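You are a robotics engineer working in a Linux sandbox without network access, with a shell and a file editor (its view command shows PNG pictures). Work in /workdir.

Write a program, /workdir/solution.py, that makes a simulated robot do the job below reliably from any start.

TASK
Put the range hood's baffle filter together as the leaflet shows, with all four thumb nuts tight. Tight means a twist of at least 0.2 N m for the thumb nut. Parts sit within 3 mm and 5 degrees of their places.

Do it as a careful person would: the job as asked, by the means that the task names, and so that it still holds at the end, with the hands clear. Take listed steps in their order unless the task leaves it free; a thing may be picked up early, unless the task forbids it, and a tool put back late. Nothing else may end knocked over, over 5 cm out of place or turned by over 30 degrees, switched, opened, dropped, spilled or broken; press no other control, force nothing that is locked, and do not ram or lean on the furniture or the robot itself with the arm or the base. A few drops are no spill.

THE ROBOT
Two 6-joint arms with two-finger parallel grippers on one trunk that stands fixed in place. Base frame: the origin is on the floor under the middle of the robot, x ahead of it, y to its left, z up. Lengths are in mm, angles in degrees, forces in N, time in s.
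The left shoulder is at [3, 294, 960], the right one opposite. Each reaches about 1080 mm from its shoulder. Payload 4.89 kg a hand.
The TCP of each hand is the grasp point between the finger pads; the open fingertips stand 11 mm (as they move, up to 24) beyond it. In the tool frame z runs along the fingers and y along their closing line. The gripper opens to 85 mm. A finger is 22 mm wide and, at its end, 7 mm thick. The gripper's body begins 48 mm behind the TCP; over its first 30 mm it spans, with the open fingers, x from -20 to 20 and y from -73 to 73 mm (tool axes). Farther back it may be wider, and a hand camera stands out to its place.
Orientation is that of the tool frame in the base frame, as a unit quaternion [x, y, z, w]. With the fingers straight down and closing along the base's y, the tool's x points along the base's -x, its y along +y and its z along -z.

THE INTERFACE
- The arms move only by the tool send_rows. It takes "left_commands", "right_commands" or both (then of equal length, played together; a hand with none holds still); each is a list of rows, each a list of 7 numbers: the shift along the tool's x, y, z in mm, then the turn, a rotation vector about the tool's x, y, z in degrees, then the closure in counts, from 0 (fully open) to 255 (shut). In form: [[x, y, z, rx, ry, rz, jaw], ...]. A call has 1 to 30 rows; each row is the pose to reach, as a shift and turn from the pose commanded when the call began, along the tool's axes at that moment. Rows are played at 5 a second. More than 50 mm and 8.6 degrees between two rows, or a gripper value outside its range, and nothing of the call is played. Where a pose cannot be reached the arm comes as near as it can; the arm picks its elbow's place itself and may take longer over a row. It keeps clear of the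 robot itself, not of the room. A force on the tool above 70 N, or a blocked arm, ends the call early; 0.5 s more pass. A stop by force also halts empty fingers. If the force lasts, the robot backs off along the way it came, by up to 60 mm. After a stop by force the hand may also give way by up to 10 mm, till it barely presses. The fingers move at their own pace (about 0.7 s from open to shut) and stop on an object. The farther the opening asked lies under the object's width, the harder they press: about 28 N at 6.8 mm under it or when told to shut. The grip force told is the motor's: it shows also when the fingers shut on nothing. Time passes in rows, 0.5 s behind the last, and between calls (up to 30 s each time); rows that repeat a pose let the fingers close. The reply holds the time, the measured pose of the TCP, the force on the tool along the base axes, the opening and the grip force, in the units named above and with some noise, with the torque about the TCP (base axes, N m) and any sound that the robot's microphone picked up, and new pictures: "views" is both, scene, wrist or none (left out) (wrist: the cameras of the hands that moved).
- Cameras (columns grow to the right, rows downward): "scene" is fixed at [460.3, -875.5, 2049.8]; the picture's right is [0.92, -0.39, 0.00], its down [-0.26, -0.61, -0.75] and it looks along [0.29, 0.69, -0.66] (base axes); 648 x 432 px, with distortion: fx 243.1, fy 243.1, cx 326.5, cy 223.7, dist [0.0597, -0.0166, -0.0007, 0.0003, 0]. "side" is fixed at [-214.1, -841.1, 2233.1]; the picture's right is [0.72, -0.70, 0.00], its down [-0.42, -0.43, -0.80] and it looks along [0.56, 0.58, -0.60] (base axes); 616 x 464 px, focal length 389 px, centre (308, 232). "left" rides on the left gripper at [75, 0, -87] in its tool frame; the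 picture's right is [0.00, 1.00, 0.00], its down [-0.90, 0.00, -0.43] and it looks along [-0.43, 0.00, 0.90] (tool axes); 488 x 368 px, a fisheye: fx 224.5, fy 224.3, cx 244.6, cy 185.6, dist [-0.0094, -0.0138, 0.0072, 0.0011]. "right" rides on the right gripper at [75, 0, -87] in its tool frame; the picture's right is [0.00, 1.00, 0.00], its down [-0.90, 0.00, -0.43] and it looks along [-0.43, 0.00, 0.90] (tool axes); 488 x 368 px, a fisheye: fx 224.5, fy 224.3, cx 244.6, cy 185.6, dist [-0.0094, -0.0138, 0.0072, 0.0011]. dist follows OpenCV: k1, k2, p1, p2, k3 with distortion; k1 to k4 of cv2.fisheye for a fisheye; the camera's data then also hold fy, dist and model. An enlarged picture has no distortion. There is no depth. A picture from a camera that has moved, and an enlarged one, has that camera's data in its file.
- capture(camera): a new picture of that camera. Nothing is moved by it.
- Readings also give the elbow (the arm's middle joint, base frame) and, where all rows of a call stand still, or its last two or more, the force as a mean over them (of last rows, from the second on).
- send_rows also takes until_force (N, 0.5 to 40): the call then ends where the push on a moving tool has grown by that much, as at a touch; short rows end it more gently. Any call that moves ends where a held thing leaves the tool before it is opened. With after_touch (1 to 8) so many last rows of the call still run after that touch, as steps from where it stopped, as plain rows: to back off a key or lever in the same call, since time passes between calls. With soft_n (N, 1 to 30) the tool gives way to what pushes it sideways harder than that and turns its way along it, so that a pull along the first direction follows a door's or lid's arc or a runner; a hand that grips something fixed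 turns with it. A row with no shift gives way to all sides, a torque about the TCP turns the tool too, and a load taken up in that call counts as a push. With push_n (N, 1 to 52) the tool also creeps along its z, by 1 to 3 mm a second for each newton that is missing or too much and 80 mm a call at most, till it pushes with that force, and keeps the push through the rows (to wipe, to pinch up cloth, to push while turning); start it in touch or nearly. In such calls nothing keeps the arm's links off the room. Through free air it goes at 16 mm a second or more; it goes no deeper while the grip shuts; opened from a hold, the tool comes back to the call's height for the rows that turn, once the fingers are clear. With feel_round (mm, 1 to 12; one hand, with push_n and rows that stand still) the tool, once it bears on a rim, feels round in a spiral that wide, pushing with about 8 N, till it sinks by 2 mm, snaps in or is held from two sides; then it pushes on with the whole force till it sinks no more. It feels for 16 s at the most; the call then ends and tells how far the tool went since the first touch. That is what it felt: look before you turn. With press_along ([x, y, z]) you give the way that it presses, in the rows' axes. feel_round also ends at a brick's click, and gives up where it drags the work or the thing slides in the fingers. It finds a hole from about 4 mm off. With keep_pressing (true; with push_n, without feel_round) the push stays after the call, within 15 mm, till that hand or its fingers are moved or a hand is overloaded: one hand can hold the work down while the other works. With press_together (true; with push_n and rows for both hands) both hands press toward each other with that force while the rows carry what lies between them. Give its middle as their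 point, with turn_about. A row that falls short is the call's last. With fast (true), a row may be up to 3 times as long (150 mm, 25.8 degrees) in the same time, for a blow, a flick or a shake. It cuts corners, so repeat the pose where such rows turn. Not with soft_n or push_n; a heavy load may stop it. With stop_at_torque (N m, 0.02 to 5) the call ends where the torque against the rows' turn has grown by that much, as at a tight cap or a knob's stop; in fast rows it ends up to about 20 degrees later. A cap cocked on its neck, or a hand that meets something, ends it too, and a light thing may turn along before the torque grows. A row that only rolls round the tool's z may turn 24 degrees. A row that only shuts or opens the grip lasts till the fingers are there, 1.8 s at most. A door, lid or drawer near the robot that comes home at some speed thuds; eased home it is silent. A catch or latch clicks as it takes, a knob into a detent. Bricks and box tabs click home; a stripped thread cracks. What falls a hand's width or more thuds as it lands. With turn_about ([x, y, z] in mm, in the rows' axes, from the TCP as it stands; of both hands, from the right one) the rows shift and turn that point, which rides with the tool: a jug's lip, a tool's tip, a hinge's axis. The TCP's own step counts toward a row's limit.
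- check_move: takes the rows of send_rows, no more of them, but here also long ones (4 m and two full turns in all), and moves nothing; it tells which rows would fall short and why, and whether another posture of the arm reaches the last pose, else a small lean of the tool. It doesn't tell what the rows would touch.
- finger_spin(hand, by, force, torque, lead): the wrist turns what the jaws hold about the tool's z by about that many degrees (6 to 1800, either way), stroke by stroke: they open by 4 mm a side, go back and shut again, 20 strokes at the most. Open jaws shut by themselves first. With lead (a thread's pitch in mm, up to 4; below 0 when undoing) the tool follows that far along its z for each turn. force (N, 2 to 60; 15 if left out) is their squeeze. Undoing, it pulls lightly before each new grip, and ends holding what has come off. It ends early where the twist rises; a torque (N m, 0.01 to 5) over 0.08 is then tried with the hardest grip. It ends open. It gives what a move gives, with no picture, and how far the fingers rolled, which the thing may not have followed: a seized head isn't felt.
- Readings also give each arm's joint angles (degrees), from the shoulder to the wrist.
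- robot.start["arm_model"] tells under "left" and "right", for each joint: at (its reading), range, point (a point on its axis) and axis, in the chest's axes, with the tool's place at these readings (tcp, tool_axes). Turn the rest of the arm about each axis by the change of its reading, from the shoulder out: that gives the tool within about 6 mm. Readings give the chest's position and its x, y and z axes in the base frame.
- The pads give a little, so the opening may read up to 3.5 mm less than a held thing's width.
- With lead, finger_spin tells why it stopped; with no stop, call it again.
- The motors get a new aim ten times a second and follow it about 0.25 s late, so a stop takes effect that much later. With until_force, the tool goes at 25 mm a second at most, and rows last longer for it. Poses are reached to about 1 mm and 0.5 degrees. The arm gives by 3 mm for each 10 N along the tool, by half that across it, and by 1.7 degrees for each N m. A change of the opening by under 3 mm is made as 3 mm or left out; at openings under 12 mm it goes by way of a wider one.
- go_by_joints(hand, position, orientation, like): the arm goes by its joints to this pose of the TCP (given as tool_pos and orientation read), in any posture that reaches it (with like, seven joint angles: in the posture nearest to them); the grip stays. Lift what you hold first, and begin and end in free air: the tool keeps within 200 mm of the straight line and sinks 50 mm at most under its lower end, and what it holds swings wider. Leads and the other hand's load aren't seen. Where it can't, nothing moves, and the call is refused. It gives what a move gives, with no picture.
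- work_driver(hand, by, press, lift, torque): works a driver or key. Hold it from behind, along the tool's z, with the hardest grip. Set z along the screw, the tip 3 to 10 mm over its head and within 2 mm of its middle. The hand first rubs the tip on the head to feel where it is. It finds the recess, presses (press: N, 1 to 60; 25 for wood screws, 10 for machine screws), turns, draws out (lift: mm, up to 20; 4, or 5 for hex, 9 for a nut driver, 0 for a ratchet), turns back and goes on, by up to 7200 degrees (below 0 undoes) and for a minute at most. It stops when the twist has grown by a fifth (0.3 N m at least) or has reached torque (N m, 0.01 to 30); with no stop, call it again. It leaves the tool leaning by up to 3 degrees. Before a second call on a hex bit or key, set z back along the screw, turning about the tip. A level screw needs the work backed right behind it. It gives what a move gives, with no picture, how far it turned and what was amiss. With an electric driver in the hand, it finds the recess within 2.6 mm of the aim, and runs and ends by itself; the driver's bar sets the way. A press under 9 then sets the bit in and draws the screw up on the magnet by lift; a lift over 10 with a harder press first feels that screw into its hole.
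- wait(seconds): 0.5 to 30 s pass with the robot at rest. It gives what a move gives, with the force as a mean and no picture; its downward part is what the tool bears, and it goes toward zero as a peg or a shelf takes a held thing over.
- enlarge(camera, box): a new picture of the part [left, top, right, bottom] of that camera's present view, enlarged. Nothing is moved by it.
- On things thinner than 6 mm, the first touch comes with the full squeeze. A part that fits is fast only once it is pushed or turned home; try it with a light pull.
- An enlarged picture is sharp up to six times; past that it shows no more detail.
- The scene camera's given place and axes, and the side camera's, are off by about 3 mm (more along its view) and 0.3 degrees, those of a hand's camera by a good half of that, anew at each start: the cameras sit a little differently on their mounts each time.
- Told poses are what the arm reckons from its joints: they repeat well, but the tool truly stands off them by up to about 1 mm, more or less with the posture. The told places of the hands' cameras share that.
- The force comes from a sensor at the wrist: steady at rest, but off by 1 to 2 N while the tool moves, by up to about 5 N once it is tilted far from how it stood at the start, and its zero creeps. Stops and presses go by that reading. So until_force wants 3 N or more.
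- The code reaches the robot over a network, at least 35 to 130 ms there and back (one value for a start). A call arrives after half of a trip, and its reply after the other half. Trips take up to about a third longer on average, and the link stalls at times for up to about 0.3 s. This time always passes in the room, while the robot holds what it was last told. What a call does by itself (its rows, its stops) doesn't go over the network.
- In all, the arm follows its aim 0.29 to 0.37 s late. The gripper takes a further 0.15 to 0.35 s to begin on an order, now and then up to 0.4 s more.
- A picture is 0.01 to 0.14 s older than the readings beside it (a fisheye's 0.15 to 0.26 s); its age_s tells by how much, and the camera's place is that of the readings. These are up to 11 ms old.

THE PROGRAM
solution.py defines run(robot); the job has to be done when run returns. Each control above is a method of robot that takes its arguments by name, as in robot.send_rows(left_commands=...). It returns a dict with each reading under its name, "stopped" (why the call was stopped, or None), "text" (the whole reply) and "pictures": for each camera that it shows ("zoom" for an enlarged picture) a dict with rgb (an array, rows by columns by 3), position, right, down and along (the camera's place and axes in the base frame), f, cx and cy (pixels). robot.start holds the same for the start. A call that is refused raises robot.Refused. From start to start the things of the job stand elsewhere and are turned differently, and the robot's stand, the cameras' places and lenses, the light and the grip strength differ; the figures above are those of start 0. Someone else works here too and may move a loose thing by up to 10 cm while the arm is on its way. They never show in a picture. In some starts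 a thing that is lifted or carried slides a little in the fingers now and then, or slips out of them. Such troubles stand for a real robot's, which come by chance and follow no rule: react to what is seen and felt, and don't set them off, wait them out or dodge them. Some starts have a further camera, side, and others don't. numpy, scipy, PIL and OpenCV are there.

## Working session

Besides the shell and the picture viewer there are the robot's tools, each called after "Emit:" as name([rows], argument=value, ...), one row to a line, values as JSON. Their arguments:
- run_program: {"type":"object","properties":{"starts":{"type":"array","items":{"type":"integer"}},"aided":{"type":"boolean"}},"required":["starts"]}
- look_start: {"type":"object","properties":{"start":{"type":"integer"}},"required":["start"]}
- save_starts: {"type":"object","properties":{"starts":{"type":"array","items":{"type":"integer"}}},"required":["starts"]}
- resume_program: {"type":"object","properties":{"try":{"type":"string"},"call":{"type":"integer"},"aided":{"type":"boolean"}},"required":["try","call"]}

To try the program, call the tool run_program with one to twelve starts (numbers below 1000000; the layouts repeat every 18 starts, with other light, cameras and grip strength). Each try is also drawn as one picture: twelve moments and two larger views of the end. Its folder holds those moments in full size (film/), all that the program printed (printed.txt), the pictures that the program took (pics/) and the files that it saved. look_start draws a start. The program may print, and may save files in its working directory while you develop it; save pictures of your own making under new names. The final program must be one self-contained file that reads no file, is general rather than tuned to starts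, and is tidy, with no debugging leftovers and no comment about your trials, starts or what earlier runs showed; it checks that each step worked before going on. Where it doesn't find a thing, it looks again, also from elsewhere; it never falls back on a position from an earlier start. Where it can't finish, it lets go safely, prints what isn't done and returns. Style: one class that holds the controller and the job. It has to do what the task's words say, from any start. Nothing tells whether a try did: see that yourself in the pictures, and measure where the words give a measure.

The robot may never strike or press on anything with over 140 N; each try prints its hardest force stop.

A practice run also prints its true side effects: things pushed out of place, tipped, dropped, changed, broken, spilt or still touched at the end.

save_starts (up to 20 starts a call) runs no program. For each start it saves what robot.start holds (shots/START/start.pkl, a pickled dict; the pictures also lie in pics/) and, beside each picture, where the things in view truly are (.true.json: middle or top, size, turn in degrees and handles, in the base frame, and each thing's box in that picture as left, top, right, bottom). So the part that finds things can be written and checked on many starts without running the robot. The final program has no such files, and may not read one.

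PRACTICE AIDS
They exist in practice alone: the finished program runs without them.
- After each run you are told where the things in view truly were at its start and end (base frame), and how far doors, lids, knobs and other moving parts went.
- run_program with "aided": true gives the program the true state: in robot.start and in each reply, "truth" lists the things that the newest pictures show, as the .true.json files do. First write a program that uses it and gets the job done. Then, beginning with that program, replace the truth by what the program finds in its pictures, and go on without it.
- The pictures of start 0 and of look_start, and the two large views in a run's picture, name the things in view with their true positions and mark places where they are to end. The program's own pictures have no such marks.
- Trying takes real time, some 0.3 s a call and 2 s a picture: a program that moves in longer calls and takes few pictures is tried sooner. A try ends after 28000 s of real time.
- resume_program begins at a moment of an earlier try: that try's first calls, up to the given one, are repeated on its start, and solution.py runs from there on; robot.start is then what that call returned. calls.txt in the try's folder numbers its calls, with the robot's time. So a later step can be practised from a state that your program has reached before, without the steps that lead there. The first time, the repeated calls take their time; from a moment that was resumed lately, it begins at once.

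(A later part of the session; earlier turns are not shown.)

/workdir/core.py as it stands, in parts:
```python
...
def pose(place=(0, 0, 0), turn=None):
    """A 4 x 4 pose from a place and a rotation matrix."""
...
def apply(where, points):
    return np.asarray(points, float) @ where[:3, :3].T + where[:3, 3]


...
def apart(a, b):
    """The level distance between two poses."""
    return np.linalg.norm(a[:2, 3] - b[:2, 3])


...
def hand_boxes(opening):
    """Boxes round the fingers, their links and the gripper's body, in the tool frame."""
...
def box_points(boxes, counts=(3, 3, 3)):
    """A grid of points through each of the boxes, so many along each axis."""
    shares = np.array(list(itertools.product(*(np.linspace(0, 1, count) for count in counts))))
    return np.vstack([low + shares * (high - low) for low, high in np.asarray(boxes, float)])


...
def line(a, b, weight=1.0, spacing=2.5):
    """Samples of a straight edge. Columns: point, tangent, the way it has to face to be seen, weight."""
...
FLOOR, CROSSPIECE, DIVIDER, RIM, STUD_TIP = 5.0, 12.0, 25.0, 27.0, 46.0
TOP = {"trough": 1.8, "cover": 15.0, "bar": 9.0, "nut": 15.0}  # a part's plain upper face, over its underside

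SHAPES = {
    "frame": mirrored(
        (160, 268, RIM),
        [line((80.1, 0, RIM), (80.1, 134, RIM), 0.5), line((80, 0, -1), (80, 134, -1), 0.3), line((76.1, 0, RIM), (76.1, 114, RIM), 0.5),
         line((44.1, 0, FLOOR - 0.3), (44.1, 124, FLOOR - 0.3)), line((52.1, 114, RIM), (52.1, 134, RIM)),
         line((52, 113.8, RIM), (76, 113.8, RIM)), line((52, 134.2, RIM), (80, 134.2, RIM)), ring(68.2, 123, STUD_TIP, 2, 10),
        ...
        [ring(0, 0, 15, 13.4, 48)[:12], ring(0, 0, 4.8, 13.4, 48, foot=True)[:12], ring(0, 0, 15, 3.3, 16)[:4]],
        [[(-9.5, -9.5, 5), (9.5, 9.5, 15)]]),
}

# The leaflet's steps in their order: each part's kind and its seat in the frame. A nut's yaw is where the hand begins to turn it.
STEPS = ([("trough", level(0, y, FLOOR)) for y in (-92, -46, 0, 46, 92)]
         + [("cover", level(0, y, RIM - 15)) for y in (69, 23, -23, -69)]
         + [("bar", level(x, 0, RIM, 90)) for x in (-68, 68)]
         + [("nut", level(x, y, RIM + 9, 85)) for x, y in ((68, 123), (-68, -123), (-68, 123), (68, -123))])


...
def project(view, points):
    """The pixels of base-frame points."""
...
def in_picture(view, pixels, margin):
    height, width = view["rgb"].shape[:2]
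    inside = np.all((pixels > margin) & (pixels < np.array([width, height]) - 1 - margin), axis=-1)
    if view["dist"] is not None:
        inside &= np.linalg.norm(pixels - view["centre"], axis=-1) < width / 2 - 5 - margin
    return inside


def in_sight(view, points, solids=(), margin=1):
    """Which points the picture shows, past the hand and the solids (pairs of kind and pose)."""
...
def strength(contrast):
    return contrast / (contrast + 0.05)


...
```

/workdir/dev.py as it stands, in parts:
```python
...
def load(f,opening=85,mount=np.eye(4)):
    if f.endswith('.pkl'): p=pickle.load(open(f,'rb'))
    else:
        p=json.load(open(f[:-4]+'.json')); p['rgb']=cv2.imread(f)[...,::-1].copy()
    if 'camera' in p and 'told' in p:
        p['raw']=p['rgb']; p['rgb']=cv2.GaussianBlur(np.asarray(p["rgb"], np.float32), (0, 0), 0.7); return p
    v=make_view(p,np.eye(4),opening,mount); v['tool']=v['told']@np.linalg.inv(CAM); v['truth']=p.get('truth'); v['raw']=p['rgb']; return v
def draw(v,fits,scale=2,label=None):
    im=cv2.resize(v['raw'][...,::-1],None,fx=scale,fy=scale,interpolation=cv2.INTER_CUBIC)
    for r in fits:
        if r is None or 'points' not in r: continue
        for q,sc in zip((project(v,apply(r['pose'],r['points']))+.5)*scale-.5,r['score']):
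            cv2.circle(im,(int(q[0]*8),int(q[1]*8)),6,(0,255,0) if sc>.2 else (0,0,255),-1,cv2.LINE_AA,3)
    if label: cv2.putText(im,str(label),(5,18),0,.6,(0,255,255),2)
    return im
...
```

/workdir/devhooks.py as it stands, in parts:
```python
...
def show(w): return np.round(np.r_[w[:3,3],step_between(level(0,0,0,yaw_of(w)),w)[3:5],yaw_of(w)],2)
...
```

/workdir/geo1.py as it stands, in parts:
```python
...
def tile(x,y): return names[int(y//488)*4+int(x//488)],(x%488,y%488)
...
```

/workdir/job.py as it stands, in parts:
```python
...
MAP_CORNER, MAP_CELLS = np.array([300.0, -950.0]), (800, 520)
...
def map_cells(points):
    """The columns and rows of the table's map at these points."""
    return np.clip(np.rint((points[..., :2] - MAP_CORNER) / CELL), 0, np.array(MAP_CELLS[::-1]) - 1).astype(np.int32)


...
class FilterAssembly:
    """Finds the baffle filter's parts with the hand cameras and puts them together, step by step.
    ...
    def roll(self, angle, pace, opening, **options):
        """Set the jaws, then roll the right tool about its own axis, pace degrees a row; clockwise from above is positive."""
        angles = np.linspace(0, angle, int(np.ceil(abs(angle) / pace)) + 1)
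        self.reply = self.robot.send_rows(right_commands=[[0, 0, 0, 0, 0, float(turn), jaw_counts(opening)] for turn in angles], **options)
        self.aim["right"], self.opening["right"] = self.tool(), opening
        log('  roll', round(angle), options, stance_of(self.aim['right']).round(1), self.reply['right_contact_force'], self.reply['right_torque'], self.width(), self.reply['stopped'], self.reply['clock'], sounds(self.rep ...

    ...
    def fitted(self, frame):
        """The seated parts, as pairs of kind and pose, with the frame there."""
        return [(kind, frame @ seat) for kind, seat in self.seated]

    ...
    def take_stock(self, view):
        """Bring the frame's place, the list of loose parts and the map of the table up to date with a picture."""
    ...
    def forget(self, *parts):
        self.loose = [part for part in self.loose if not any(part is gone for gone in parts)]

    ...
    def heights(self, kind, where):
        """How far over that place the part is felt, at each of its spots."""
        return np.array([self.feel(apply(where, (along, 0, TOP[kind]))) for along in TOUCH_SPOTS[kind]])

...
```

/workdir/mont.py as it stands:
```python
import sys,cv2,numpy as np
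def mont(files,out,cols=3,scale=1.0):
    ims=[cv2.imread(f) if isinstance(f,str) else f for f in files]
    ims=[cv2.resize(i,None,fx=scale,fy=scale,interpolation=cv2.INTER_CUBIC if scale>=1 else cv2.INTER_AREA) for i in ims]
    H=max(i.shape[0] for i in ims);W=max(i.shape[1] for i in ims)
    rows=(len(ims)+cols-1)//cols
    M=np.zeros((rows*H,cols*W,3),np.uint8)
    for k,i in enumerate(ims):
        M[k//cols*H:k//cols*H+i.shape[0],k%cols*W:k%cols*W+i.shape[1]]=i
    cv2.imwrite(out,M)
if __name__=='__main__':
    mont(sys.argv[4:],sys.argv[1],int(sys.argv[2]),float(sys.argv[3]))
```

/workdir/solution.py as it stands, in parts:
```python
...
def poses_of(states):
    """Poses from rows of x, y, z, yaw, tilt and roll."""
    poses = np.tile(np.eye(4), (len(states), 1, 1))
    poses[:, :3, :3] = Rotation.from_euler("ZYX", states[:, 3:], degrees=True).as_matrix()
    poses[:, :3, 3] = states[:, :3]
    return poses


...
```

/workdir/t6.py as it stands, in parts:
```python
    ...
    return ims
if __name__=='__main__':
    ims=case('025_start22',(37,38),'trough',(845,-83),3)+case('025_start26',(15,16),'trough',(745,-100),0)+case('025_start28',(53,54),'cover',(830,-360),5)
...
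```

```bash
cd /workdir && cp core.py old/core_026.py && cp job.py old/job_026.py && cp fall.py old/fall_026.py && python3 - <<'E'
import re
s=open('core.py').read()
s=s.replace('''TOP = {"trough": 1.8, "cover": 15.0, "bar": 9.0, "nut": 15.0}  # a part's plain upper face, over its underside
''','''TOP = {"trough": 1.8, "cover": 15.0, "bar": 9.0, "nut": 15.0, "channel on edge": 36.0, "bar on edge": 16.0}  # the plain upper face
''')
s=s.replace('''        [[(-9.5, -9.5, 5), (9.5, 9.5, 15)]]),
}
''','''        [[(-9.5, -9.5, 5), (9.5, 9.5, 15)]]),
    "channel on edge": {"size": np.array([150.0, 15.0, 36.0])},
    "bar on edge": {"size": np.array([268.0, 9.0, 16.0])},
}

# The shapes that a part can take when it falls. Upside down, a trough has a cover's shape, and a cover a trough's.
POSTURES = {"trough": ("trough", "cover", "channel on edge"), "cover": ("cover", "trough", "channel on edge"),
            "bar": ("bar", "bar on edge")}
''')
open('core.py','w').write(s)
E
cat > fall.py <<'E'

# ---------------------------------------------------------------- finding a part that has fallen

DIRECTIONS = 12
SEARCH_ROUNDS = {2: (1, 1, 1, 0.7, 0.7), 1: (0.6, 0.5, 0.5, 0.4, 0.4), 0: (0.3, 0.25, 0.2, 0.15, 0.1, 0.1)}  # step sizes by blur


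def poses_of(states):
    """Poses from rows of x, y, z, yaw, tilt and roll."""
    poses = np.tile(np.eye(4), (len(states), 1, 1))
    poses[:, :3, :3] = Rotation.from_euler("ZYX", states[:, 3:], degrees=True).as_matrix()
    poses[:, :3, 3] = states[:, :3]
    return poses


def rim_of(shape):
    """Points round a shape's upper edges, the weights of the pieces between them, and points on its plain face."""
    length, width, height = SHAPES[shape]["size"] * (0.5, 0.5, 1)
    side = np.linspace((-length, width, height), (length, width, height), 13)
    end = np.linspace((length, width, TOP[shape]), (length, -width, TOP[shape]), 5)
    half = np.vstack([side, end])
    weights = np.r_[np.ones(12), 0, np.full(4, 2.0), 0]
    plain = [(x * (length - 6), y * width, TOP[shape]) for x in (-1, -0.85, -0.3, 0, 0.3, 0.85, 1) for y in (-0.45, 0.45)]
    return np.vstack([half, half * (-1, -1, 1), half[:1]]), np.tile(weights, 2) / (2 * weights.sum()), np.array(plain)


def direction_of(pieces):
    """The nearest of the DIRECTIONS for pieces of line in a picture."""
    return np.rint(np.arctan2(pieces[..., 1], pieces[..., 0]) * DIRECTIONS / np.pi).astype(int) % DIRECTIONS


def known_edges(view, solids):
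    """For each direction, where the picture has edges of the solids."""
    marks = np.zeros((DIRECTIONS, *view["rgb"].shape[:2]), np.uint8)
    for kind, where in solids:
        edges = SHAPES[kind]["edges"]
        edges = edges[(edges[:, 9] > 0) & in_sight(view, apply(where, edges[:, :3]), solids)]
        starts, ends = (project(view, apply(where, edges[:, :3] + reach * edges[:, 3:6])) for reach in (-1.3, 1.3))
        for start, end, direction in zip(np.rint(starts).astype(int), np.rint(ends).astype(int), direction_of(ends - starts)):
            cv2.line(marks[direction], start, end, 1, P['thick'])
    return marks | np.roll(marks, 1, axis=0) | np.roll(marks, -1, axis=0)


def edge_maps(view, solids):
    """For each blur of the search: how strong the picture's new edges are in each direction, and last in any direction."""
    light = view["rgb"].mean(2)
    slopes = np.array([np.gradient(channel) for channel in (light, view["rgb"][..., 0] - view["rgb"][..., 2])])
    slopes /= cv2.blur(light, (9, 9)) + 30
    angles = np.arange(DIRECTIONS) * np.pi / DIRECTIONS
    across = strength(np.array([np.hypot(*(slopes[:, 0] * np.cos(angle) - slopes[:, 1] * np.sin(angle))) for angle in angles]))
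    edges = (across - 0.5 * np.roll(across, DIRECTIONS // 2, axis=0)) * (1 - P['damp'] * known_edges(view, solids))
    hidden = (~in_picture(view, np.stack(np.indices(light.shape)[::-1], -1), 2)).astype(np.uint8)
    for box in hand_boxes(view["opening"]):
        corners = project(view, apply(view["tool"], box_points([box])))
        cv2.fillConvexPoly(hidden, cv2.convexHull(corners.astype(np.int32)), 1)
    maps = {}
    for blur in SEARCH_ROUNDS:
        disc = cv2.getStructuringElement(cv2.MORPH_ELLIPSE, (2 * blur + 1,) * 2)
        spread = [cv2.GaussianBlur(cv2.dilate(one, disc), (0, 0), 0.5 + blur / 2) for one in edges]
        maps[blur] = np.where(hidden, 0.2, [*spread, cv2.GaussianBlur(across.max(0), (0, 0), 1.5)])
    return maps


def rim_scores(views, maps, blur, shape, states):
    """For each state of a shape, how well the pictures show its rim round a plain face."""
    rim, weights, plain = rim_of(shape)
    poses = poses_of(states)
    points = np.vstack([rim, plain]) @ poses[:, :3, :3].transpose(0, 2, 1) + poses[:, None, :3, 3]
    total = 0
    for view, edges in zip(views, maps):
        pixels = project(view, points)
        ahead, behind = pixels[:, 1:len(rim)], pixels[:, :len(rim) - 1]
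        layer = np.pad(direction_of(ahead - behind), ((0, 0), (0, len(plain))), constant_values=DIRECTIONS)
        spots = np.concatenate([(ahead + behind) / 2, pixels[:, len(rim):]], 1)
        column, row = np.clip(np.rint(spots), 0, np.array(view["rgb"].shape[1::-1]) - 1).astype(int).transpose(2, 0, 1)
        total += edges[blur][layer, row, column] @ np.r_[weights, np.full(len(plain), -0.5 / len(plain))]
    return total / len(views)


def resting(shape, places, heights):
    """The states of a shape laid at these places (x, y, yaw) on the highest things under it, which the map of heights tells."""
    along = np.linspace(-1, 1, 12) * (SHAPES[shape]["size"][0] / 2 - 15)
    heading = np.radians(places[:, 2:])
    cells = map_cells(np.stack([places[:, :1] + along * np.cos(heading), places[:, 1:2] + along * np.sin(heading)], -1))
    ground = heights[cells[..., 1], cells[..., 0]]
    near, far = np.array(list(itertools.product(range(6), range(6, 12)))).T
    slopes = (ground[:, far] - ground[:, near]) / (along[far] - along[near])
    middles = ground[:, near] - slopes * along[near]
    rows, best = np.arange(len(places)), middles.argmax(1)
    return np.c_[places[:, :2], middles[rows, best], places[:, 2], -np.degrees(np.arctan(slopes[rows, best])), np.zeros(len(places))]


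def search_rim(views, maps, shape, states):
    """The best score for a shape near any of these states, and its pose there."""
    scores = np.concatenate([rim_scores(views, maps, max(SEARCH_ROUNDS), shape, some) for some in np.array_split(states, 40)])
    states = states[np.argsort(-scores)[:3000]]
    states = states[np.sort(np.unique(np.rint(states[:, [0, 1, 3]] / 9), axis=0, return_index=True)[1])[:150]]
    chance = np.random.default_rng(0)
    for blur, sizes in SEARCH_ROUNDS.items():
        for size in sizes:
            steps = chance.normal(size=(len(states), 60, 6)) * (chance.random((len(states), 60, 6)) < 0.6) * (3, 3, 5, 2, 4, P['roll']) * size
            steps[:, 0] = 0
            trials = states[:, None] + steps
            scores = rim_scores(views, maps, blur, shape, trials.reshape(-1, 6)).reshape(len(states), -1)
            states, scores = trials[np.arange(len(states)), scores.argmax(1)], scores.max(1)
    return scores.max(), poses_of(states)[scores.argmax()]


def find_fallen(views, kind, middle, radius, heights, solids):
    """The best match for a part that rests within radius of the middle and is none of the solids: score, shape and pose."""
    offsets = np.arange(-radius, radius + 1, 4.0)
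    places = np.stack(np.meshgrid(offsets, offsets, np.arange(-90, 90, 3.0)), -1).reshape(-1, 3)
    places = places[np.hypot(*places[:, :2].T) <= radius] + (*middle[:2], 0)
    maps = [edge_maps(view, solids) for view in views]
    return [(*search_rim(views, maps, shape, resting(shape, places, heights)), shape) for shape in POSTURES[kind]]
E
cat > t7.py <<'E'
import sys,time,os
os.environ['OMP_NUM_THREADS']='1'
from dev import *
cv2.setNumThreads(1)
def log(*a,**k): pass
exec(open('job.py').read().replace('#DEV',''))
P={'damp':0.8,'thick':3,'roll':8}
for a in sys.argv[1:]:
    if '=' in a: k,v=a.split('='); P[k]=eval(v)
exec(open('fall.py').read())
def cases():
    last=None
    for f in sorted(glob.glob('runs/026_*/case*.pkl')):
        c=pickle.load(open(f,'rb')); t=c['truth']
        if not t or t['centre']==last or np.linalg.norm(np.array(t['centre'][:2])-c['where'][:2,3])>c['radius']: continue
        last=t['centre']; yield f
def one(f):
    c=pickle.load(open(f,'rb')); t=c['truth']
    views=[load(f'{os.path.dirname(f)}/views/{n:03d}.pkl') for n in c['views']]
    job=FilterAssembly.__new__(FilterAssembly); job.frame=c['frame']; job.seated=c['seated']; job.table=c['table']; job.bare=np.zeros(MAP_CELLS,np.uint8)
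    job.loose=[{'kind':k,'pose':p,'score':.9,'view':None} for k,p in c['loose']]
    old=list(job.loose); job.take_stock(views[-1])
    kind=c['kind']
    like=lambda k: k==kind or (kind=='cover' and k=='trough')
    fresh=[p for p in job.loose if like(p['kind']) and all(apart(p['pose'],o['pose'])>6 for o in old)]
    job.forget(*fresh)
    solids=[('frame',job.frame),*job.fitted(job.frame),*((p['kind'],p['pose']) for p in job.loose)]
    t0=time.time()
    finds=find_fallen(views,kind,c['where'][:3,3],c['radius'],c['heights']+c['table'],solids)
    err=[np.linalg.norm(apply(p,(0,0,SHAPES[s]['size'][2]/2))-t['centre']) for _,p,s in finds]
    best=int(np.argmax([x[0] for x in finds]))
    return f,finds,err[best]<7,'%s %s %s tilt %d z %d fresh %d | '%('ok ' if err[best]<7 else 'BAD',f[14:-4],kind,t['tilt'],t['centre'][2],len(fresh))+' '.join('%s%.2f e%.0f r%.0f;'%('*' if i==best else '',x[0],e,np.degrees(np.arcsin(x[1][2,1]))) for i,(x,e) in enumerate(zip(finds,err)))+' %.0fs'%(time.time()-t0)
if __name__=='__main__':
    import multiprocessing as mp
    fs=[f for f in cases() if not any(a.startswith('only') for a in sys.argv) or any(a[4:] in f for a in sys.argv if a.startswith('only'))]
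    with mp.Pool(2) as pool: R=pool.map(one,fs,1)
    pickle.dump(R,open('t7.pkl','wb'))
    for r in R:
        if 'all' in sys.argv or not r[2]: print(r[3])
    print(sum(r[2] for r in R),'of',len(R))
E
time python3 t7.py all
```

```text
ok  36/case019 trough tilt 0 z 747 fresh 1 | *0.42 e2 r3; 0.40 e6 r1; 0.24 e24 r0; 11s
ok  36/case026 trough tilt 9 z 765 fresh 0 | *0.37 e2 r-1; 0.33 e5 r-2; 0.26 e117 r42; 12s
BAD 36/case036 trough tilt 9 z 764 fresh 1 | 0.34 e2 r2; *0.35 e12 r-17; 0.30 e106 r-39; 11s
BAD 36/case051 trough tilt 8 z 763 fresh 0 | 0.23 e121 r-37; 0.25 e111 r-38; *0.26 e115 r38; 12s
ok  36/case066 trough tilt 0 z 747 fresh 1 | *0.35 e1 r-1; 0.33 e6 r0; 0.25 e23 r2; 11s
ok  36/case090 cover tilt 7 z 770 fresh 0 | *0.38 e1 r6; 0.29 e129 r-46; 0.28 e105 r44; 12s
ok  36/case105 cover tilt 4 z 770 fresh 0 | *0.35 e3 r-1; 0.30 e6 r1; 0.23 e98 r34; 11s
ok  36/case132 cover tilt 0 z 747 fresh 1 | *0.48 e1 r-3; 0.37 e6 r-0; 0.31 e15 r2; 12s
ok  36/case146 bar tilt 0 z 744 fresh 1 | *0.42 e2 r3; 0.30 e4 r4; 8s
ok  36/case152 bar tilt 90 z 748 fresh 1 | 0.27 e6 r-36; *0.32 e2 r-0; 8s
ok  36/case161 bar tilt 180 z 744 fresh 1 | *0.39 e1 r10; 0.27 e5 r2; 8s
ok  37/case020 trough tilt 180 z 747 fresh 1 | 0.45 e6 r3; *0.57 e1 r0; 0.37 e13 r4; 12s
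ok  39/case014 trough tilt 0 z 747 fresh 1 | *0.40 e2 r5; 0.37 e7 r2; 0.23 e22 r9; 11s
ok  39/case021 trough tilt 20 z 776 fresh 0 | *0.32 e3 r-23; 0.30 e5 r-17; 0.22 e19 r-11; 12s
ok  39/case036 trough tilt 90 z 776 fresh 0 | 0.15 e77 r-22; 0.23 e2 r38; *0.43 e2 r-1; 11s
ok  40/case015 trough tilt 20 z 772 fresh 0 | *0.50 e1 r-3; 0.45 e9 r-13; 0.29 e23 r-1; 12s
ok  40/case030 trough tilt 16 z 752 fresh 1 | *0.42 e2 r-15; 0.37 e5 r-18; 0.27 e22 r-3; 11s
ok  40/case051 trough tilt 53 z 759 fresh 0 | *0.38 e2 r-54; 0.27 e9 r-26; 0.32 e4 r30; 12s
BAD 43/case015 trough tilt 8 z 763 fresh 0 | 0.26 e4 r-2; 0.24 e11 r16; *0.27 e111 r40; 11s
ok  43/case088 trough tilt 0 z 747 fresh 1 | *0.37 e3 r1; 0.36 e6 r-4; 0.23 e19 r-8; 12s
ok  44/case019 trough tilt 0 z 747 fresh 1 | *0.43 e1 r-3; 0.40 e6 r-2; 0.27 e24 r0; 11s
ok  44/case026 trough tilt 44 z 777 fresh 0 | *0.27 e3 r44; 0.23 e11 r14; 0.18 e23 r24; 12s
ok  44/case041 trough tilt 9 z 764 fresh 0 | 0.30 e2 r-5; *0.32 e4 r-7; 0.26 e132 r-42; 11s
ok  44/case068 cover tilt 10 z 768 fresh 0 | *0.54 e1 r1; 0.40 e2 r-0; 0.33 e13 r10; 12s
ok  44/case083 cover tilt 4 z 773 fresh 0 | *0.42 e1 r0; 0.37 e5 r-1; 0.29 e15 r-0; 12s
ok  44/case108 bar tilt 180 z 744 fresh 1 | *0.43 e1 r0; 0.35 e4 r6; 8s
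BAD 46/case020 trough tilt 13 z 770 fresh 0 | 0.26 e4 r11; *0.31 e10 r27; 0.17 e23 r-4; 12s
ok  46/case046 trough tilt 0 z 747 fresh 1 | *0.43 e1 r-5; 0.41 e6 r-0; 0.26 e23 r-3; 12s
ok  46/case061 cover tilt 7 z 769 fresh 0 | *0.50 e1 r0; 0.36 e2 r-3; 0.34 e14 r2; 11s
ok  46/case076 cover tilt 4 z 771 fresh 0 | *0.49 e2 r-1; 0.37 e5 r7; 0.32 e15 r-3; 11s
ok  46/case091 cover tilt 15 z 752 fresh 1 | *0.50 e2 r11; 0.42 e6 r15; 0.30 e13 r8; 11s
ok  46/case106 cover tilt 3 z 771 fresh 0 | *0.34 e1 r-1; 0.27 e130 r32; 0.25 e113 r26; 12s
ok  46/case126 bar tilt 0 z 744 fresh 1 | *0.39 e1 r3; 0.31 e4 r-12; 8s
ok  47/case015 trough tilt 25 z 773 fresh 0 | *0.42 e2 r-19; 0.36 e6 r-16; 0.29 e19 r-4; 12s
ok  47/case035 trough tilt 25 z 770 fresh 1 | *0.39 e1 r18; 0.34 e11 r38; 0.28 e22 r6; 11s
ok  47/case050 trough tilt 0 z 747 fresh 1 | *0.43 e1 r-0; 0.42 e4 r-1; 0.27 e20 r-1; 11s
ok  47/case068 trough tilt 0 z 747 fresh 1 | *0.44 e3 r-2; 0.41 e5 r1; 0.28 e20 r6; 11s
ok  47/case080 cover tilt 29 z 763 fresh 0 | *0.31 e3 r-28; 0.27 e10 r1; 0.14 e10 r-10; 12s
ok  47/case095 cover tilt 19 z 772 fresh 0 | *0.54 e2 r-15; 0.37 e5 r-11; 0.37 e15 r-5; 12s
ok  47/case110 cover tilt 180 z 747 fresh 1 | 0.41 e9 r19; *0.42 e2 r4; 0.27 e22 r-1; 12s
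ok  48/case015 trough tilt 17 z 769 fresh 0 | *0.40 e1 r2; 0.32 e5 r0; 0.19 e18 r-9; 12s
ok  48/case018 trough tilt 17 z 769 fresh 0 | *0.41 e0 r-3; 0.38 e10 r-15; 0.25 e14 r-5; 11s
ok  50/case015 trough tilt 25 z 772 fresh 1 | *0.30 e4 r-21; 0.26 e8 r-22; 0.17 e103 r-3; 11s
ok  51/case015 trough tilt 23 z 772 fresh 0 | *0.41 e0 r18; 0.36 e8 r16; 0.26 e25 r2; 11s
ok  51/case032 trough tilt 14 z 767 fresh 0 | *0.32 e3 r13; 0.28 e2 r11; 0.16 e17 r26; 11s
ok  51/case064 cover tilt 151 z 775 fresh 0 | 0.26 e5 r-26; *0.29 e1 r-24; 0.19 e19 r-9; 11s
ok  52/case015 trough tilt 10 z 775 fresh 0 | *0.44 e2 r-1; 0.41 e9 r14; 0.28 e23 r-5; 10s
ok  52/case030 trough tilt 10 z 777 fresh 0 | *0.35 e4 r-6; 0.34 e8 r-16; 0.19 e7 r0; 11s
ok  52/case045 trough tilt 9 z 764 fresh 0 | 0.28 e2 r4; *0.29 e3 r7; 0.26 e129 r-25; 11s
ok  52/case059 trough tilt 0 z 747 fresh 1 | *0.44 e2 r8; 0.43 e5 r-4; 0.29 e128 r-48; 12s
ok  52/case066 trough tilt 90 z 775 fresh 0 | 0.27 e132 r28; 0.24 e117 r33; *0.45 e2 r2; 12s
47 of 51
real	5m52.051s
user	11m16.504s
sys	0m16.953s
```

```bash
cd /workdir && cat > t8.py <<'E'
import sys
sel=sys.argv[1:]; sys.argv=sys.argv[:1]
from t7 import *
R=pickle.load(open('t7.pkl','rb')); ims=[]
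for f,finds,ok,txt in R:
    if not any(s in f for s in sel): continue
    c=pickle.load(open(f,'rb'))
    for n in c['views']:
        v=load(f'{os.path.dirname(f)}/views/{n:03d}.pkl'); im=draw(v,[],1.15,f[14:-4])
        for (sc,p,s),col in zip(finds,((0,255,0),(255,0,0),(0,0,255))):
            Q=project(v,apply(p,rim_of(s)[0]))*1.15
            cv2.polylines(im,[(Q*8).astype(np.int32)],False,col,1,cv2.LINE_AA,3)
        ims.append(im)
    print(txt,[show(p) for _,p,_ in finds])
mont(ims,'v/a.png',3)
E
python3 t8.py 36/case051 43/case015 46/case020 36/case036
```

```text
BAD 36/case036 trough tilt 9 z 764 fresh 1 | 0.34 e2 r2; *0.35 e12 r-17; 0.30 e106 r-39; 11s [array([861.98, -88.04, 756.38,   2.33, -10.07,   4.38]), array([864.93, -92.86, 745.6 , -17.3 ,  -9.32,   1.32]), array([ 947.79, -123.98,  747.99,  -37.23,   37.9 ,  -32.64])]
BAD 36/case051 trough tilt 8 z 763 fresh 0 | 0.23 e121 r-37; 0.25 e111 r-38; *0.26 e115 r38; 12s [array([ 954.52, -125.64,  768.41,  -36.29,   32.66,  -39.12]), array([ 953.15, -149.02,  772.87,  -36.69,   32.48,  -38.96]), array([ 948.38, -146.07,  746.26,   36.19,   36.26,   42.88])]
BAD 43/case015 trough tilt 8 z 763 fresh 0 | 0.26 e4 r-2; 0.24 e11 r16; *0.27 e111 r40; 11s [array([ 858.16, -282.88,  753.02,   -1.92,    8.19,    5.58]), array([ 854.53, -277.26,  745.05,   15.9 ,    9.91,    3.25]), array([ 946.2 , -240.05,  755.69,   38.69,   30.93,   41.63])]
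BAD 46/case020 trough tilt 13 z 770 fresh 0 | 0.26 e4 r11; *0.31 e10 r27; 0.17 e23 r-4; 12s [array([778.98, -86.95, 758.82,  11.02,   9.88,   1.75]), array([776.73, -81.47, 755.24,  27.2 ,  11.77,  -0.78]), array([770.77, -90.33, 731.13,  -4.15,  13.74,   5.15])]
```

View /workdir/v/a.png

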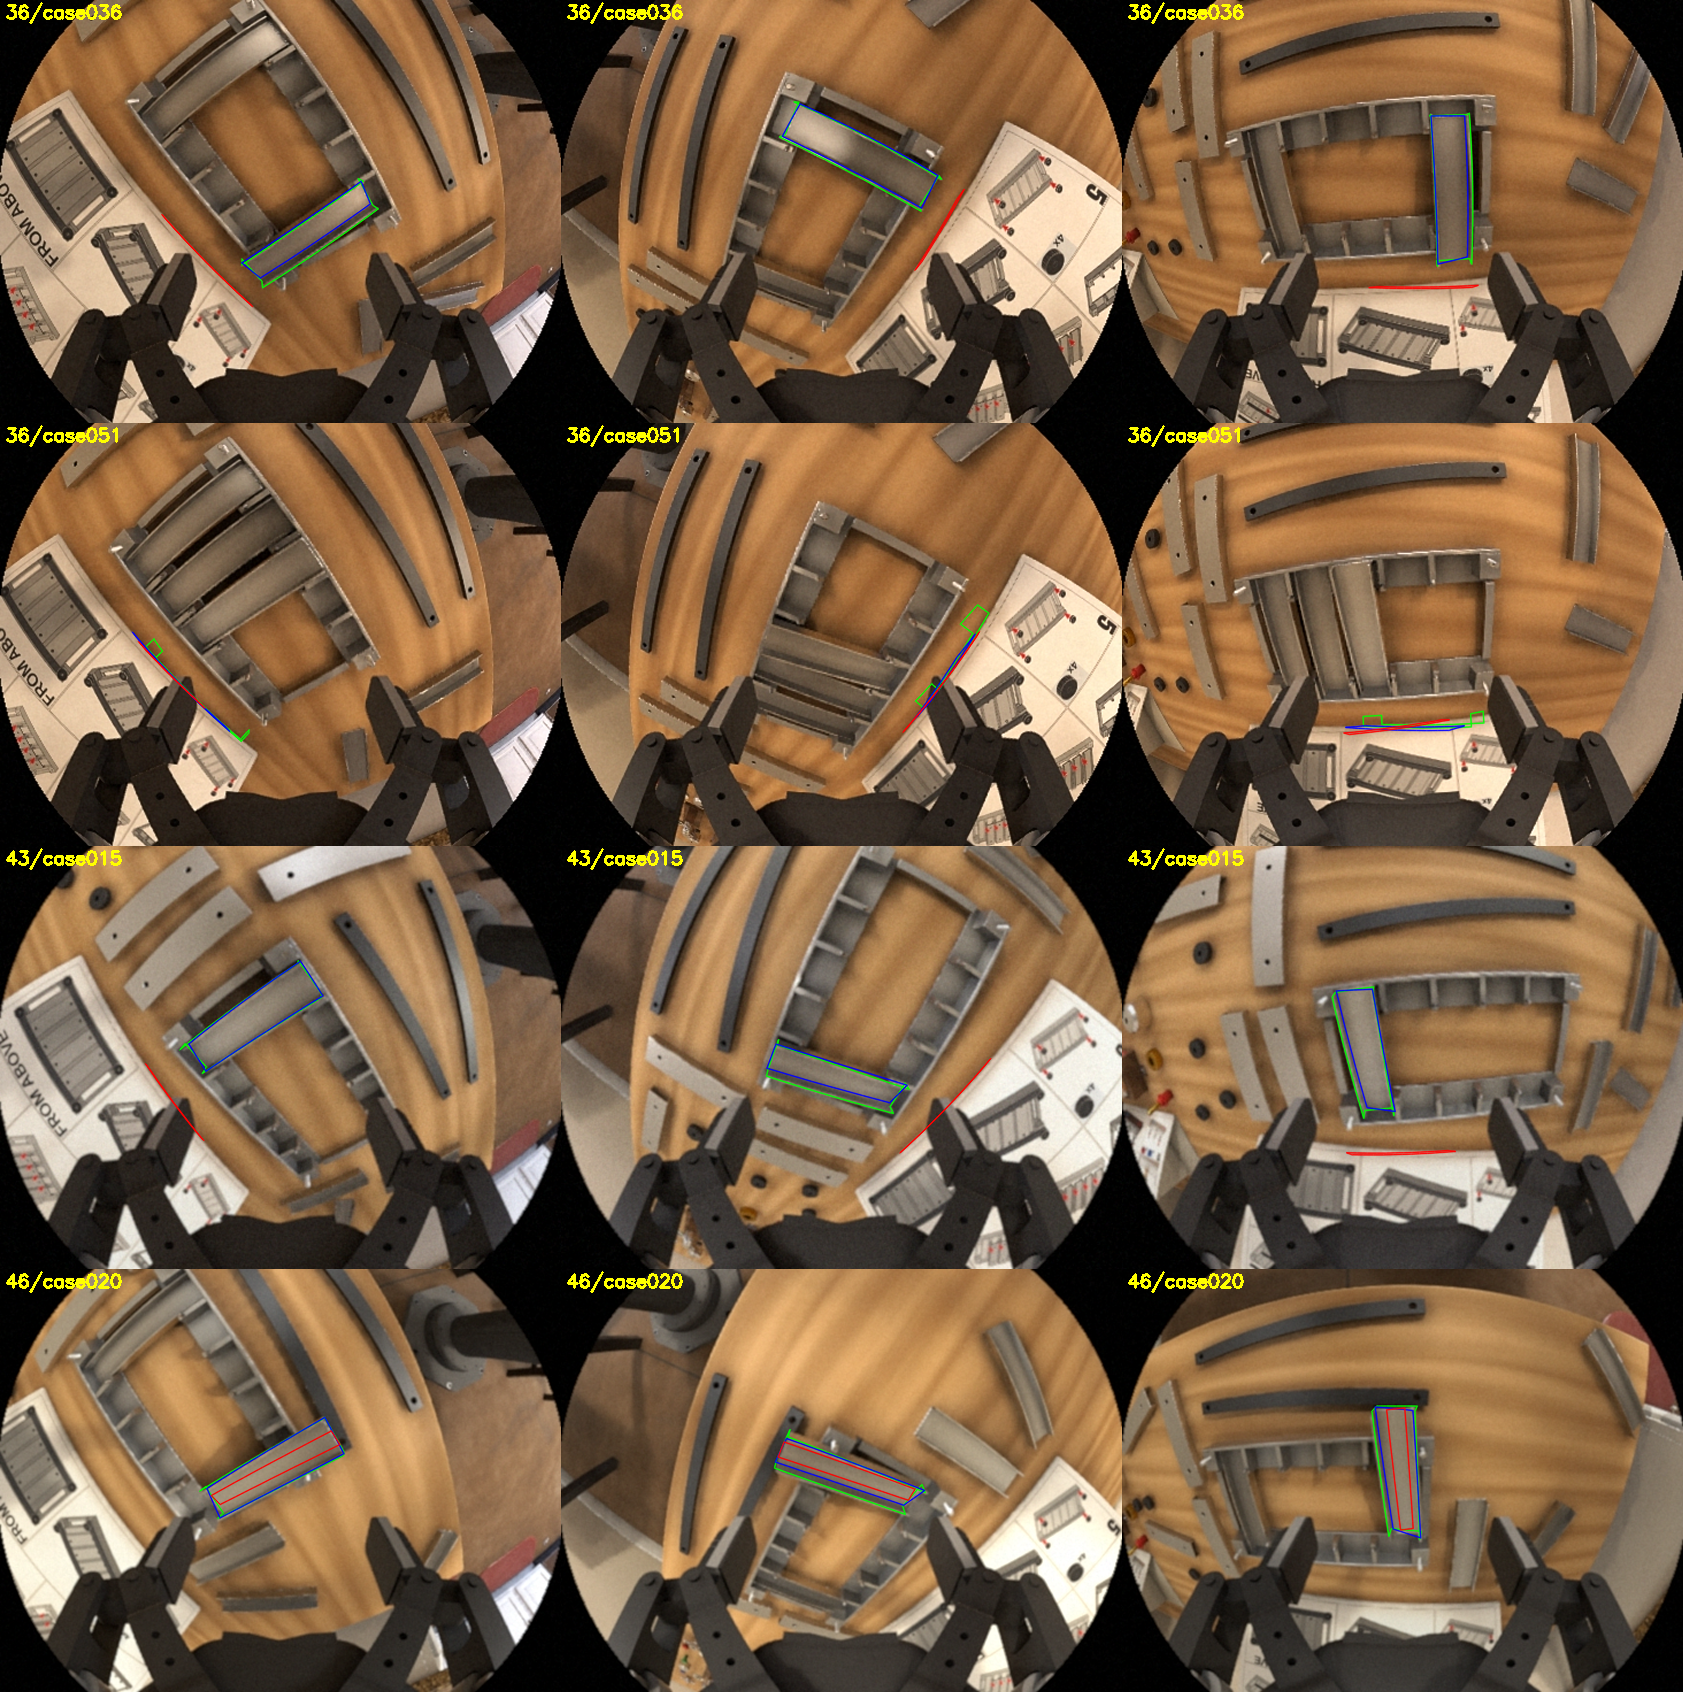

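```bash
cd /workdir && python3 - <<'E'
s=open('fall.py').read()
s=s.replace('''        total += edges[blur][layer, row, column] @ np.r_[weights, np.full(len(plain), -0.5 / len(plain))]
''','''        to_eye = view["camera"][:3, 3] - states[:, :3]
        facing = np.clip(P['face'] * np.sum(poses[:, :3, 2] * to_eye, 1) / np.linalg.norm(to_eye, axis=1), 0, 1)
        total += facing * (edges[blur][layer, row, column] @ np.r_[weights, np.full(len(plain), -0.5 / len(plain))])
''')
open('fall.py','w').write(s)
s=open('t7.py').read()
s=s.replace("'roll':8}","'roll':8,'face':2}").replace("np.argmax([x[0] for x in finds])","np.argmax([x[0]*(0.88 if i else 1) for i,x in enumerate(finds)])")
open('t7.py','w').write(s)
E
time python3 t7.py all damp=0.5 > t7a.txt; awk '{print}' t7a.txt | cut -c1-120 | sed 's/trough/t/;s/cover/c/;s/tilt //;s/fresh /f/;s/case//' 
```

```text
ok  36/019 t 0 z 747 f1 | *0.42 e2 r3; 0.40 e6 r1; 0.24 e25 r8; 10s
ok  36/026 t 9 z 765 f0 | *0.38 e2 r-2; 0.35 e7 r-1; 0.23 e20 r2; 10s
ok  36/036 t 9 z 764 f1 | *0.35 e1 r1; 0.36 e12 r-17; 0.23 e24 r14; 10s
ok  36/051 t 8 z 763 f0 | *0.25 e4 r-1; 0.26 e10 r21; 0.15 e14 r-8; 10s
ok  36/066 t 0 z 747 f1 | *0.36 e2 r-1; 0.33 e6 r-2; 0.25 e23 r2; 11s
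ok  36/090 c 7 z 770 f0 | *0.43 e1 r5; 0.30 e8 r9; 0.30 e14 r9; 10s
ok  36/105 c 4 z 770 f0 | *0.42 e3 r0; 0.33 e2 r-3; 0.22 e13 r9; 11s
ok  36/132 c 0 z 747 f1 | *0.48 e1 r-3; 0.37 e5 r-3; 0.31 e18 r-9; 11s
ok  36/146 bar 0 z 744 f1 | *0.41 e2 r-3; 0.30 e4 r5; 8s
ok  36/152 bar 90 z 748 f1 | 0.27 e6 r-36; *0.32 e2 r-0; 8s
ok  36/161 bar 180 z 744 f1 | *0.40 e1 r-7; 0.27 e5 r2; 8s
ok  37/020 t 180 z 747 f1 | 0.46 e6 r4; *0.57 e1 r0; 0.37 e13 r4; 12s
ok  39/014 t 0 z 747 f1 | *0.40 e2 r5; 0.37 e6 r2; 0.23 e22 r9; 12s
ok  39/021 t 20 z 776 f0 | *0.34 e2 r-20; 0.31 e5 r-18; 0.23 e22 r-26; 12s
ok  39/036 t 90 z 776 f0 | 0.16 e37 r10; 0.23 e11 r-9; *0.45 e3 r8; 12s
ok  40/015 t 20 z 772 f0 | *0.51 e2 r-2; 0.45 e9 r-12; 0.30 e24 r4; 12s
ok  40/030 t 16 z 752 f1 | *0.42 e2 r-15; 0.37 e6 r-19; 0.27 e23 r-2; 12s
ok  40/051 t 53 z 759 f0 | *0.32 e3 r-53; 0.29 e9 r-25; 0.36 e2 r35; 12s
ok  43/015 t 8 z 763 f0 | *0.28 e4 r-2; 0.27 e10 r19; 0.15 e15 r-7; 12s
ok  43/088 t 0 z 747 f1 | *0.37 e2 r1; 0.36 e6 r-1; 0.25 e23 r-9; 12s
ok  44/019 t 0 z 747 f1 | *0.43 e1 r-3; 0.40 e6 r-2; 0.27 e24 r5; 11s
BAD 44/026 t 44 z 777 f0 | *0.24 e12 r16; 0.26 e11 r15; 0.18 e14 r10; 12s
ok  44/041 t 9 z 764 f0 | *0.34 e2 r-4; 0.33 e4 r-7; 0.19 e13 r20; 11s
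ok  44/068 c 10 z 768 f0 | *0.54 e1 r1; 0.40 e2 r3; 0.33 e14 r5; 11s
ok  44/083 c 4 z 773 f0 | *0.47 e1 r-0; 0.40 e6 r-1; 0.31 e15 r-2; 12s
ok  44/108 bar 180 z 744 f1 | *0.43 e1 r4; 0.35 e4 r6; 8s
ok  46/020 t 13 z 770 f0 | *0.30 e2 r7; 0.33 e10 r26; 0.20 e21 r-2; 12s
ok  46/046 t 0 z 747 f1 | *0.43 e1 r-5; 0.41 e6 r0; 0.25 e24 r2; 11s
ok  46/061 c 7 z 769 f0 | *0.51 e1 r0; 0.37 e2 r-4; 0.34 e12 r10; 12s
ok  46/076 c 4 z 771 f0 | *0.51 e1 r-0; 0.39 e5 r6; 0.33 e16 r-6; 11s
ok  46/091 c 15 z 752 f1 | *0.50 e1 r14; 0.41 e6 r16; 0.31 e12 r4; 11s
ok  46/106 c 3 z 771 f0 | *0.41 e1 r1; 0.32 e7 r7; 0.28 e14 r4; 11s
ok  46/126 bar 0 z 744 f1 | *0.40 e1 r1; 0.31 e4 r7; 8s
ok  47/015 t 25 z 773 f0 | *0.42 e2 r-18; 0.37 e6 r-15; 0.29 e20 r-2; 11s
ok  47/035 t 25 z 770 f1 | *0.39 e2 r19; 0.35 e11 r37; 0.29 e22 r23; 11s
ok  47/050 t 0 z 747 f1 | *0.43 e2 r-1; 0.41 e4 r0; 0.27 e20 r-1; 11s
ok  47/068 t 0 z 747 f1 | *0.44 e3 r-2; 0.41 e5 r1; 0.28 e20 r6; 11s
ok  47/080 c 29 z 763 f0 | *0.36 e3 r-28; 0.29 e10 r4; 0.18 e10 r-11; 11s
ok  47/095 c 19 z 772 f0 | *0.56 e2 r-15; 0.39 e5 r-12; 0.36 e14 r-10; 11s
BAD 47/110 c 180 z 747 f1 | *0.41 e9 r19; 0.42 e1 r3; 0.26 e24 r-8; 11s
ok  48/015 t 17 z 769 f0 | *0.42 e2 r2; 0.34 e10 r-2; 0.21 e6 r-5; 11s
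ok  48/018 t 17 z 769 f0 | *0.42 e0 r-2; 0.40 e10 r-18; 0.25 e24 r22; 11s
ok  50/015 t 25 z 772 f1 | *0.32 e2 r-21; 0.28 e6 r-20; 0.20 e16 r-14; 11s
ok  51/015 t 23 z 772 f0 | *0.41 e1 r18; 0.36 e7 r14; 0.26 e21 r-4; 11s
ok  51/032 t 14 z 767 f0 | *0.35 e2 r9; 0.31 e7 r12; 0.18 e18 r23; 11s
BAD 51/064 c 151 z 775 f0 | *0.29 e14 r-29; 0.32 e1 r-25; 0.19 e12 r-4; 11s
ok  52/015 t 10 z 775 f0 | *0.44 e2 r-2; 0.40 e6 r3; 0.26 e20 r-5; 11s
ok  52/030 t 10 z 777 f0 | *0.38 e4 r-11; 0.36 e8 r-19; 0.23 e20 r-15; 11s
ok  52/045 t 9 z 764 f0 | *0.32 e3 r5; 0.31 e9 r-19; 0.18 e22 r3; 11s
ok  52/059 t 0 z 747 f1 | *0.44 e2 r8; 0.43 e5 r-4; 0.27 e20 r2; 11s
ok  52/066 t 90 z 775 f0 | 0.16 e110 r-19; 0.23 e21 r-14; *0.46 e2 r4; 10s
48 of 51
real	5m44.158s
user	10m52.541s
sys	0m17.116s
```

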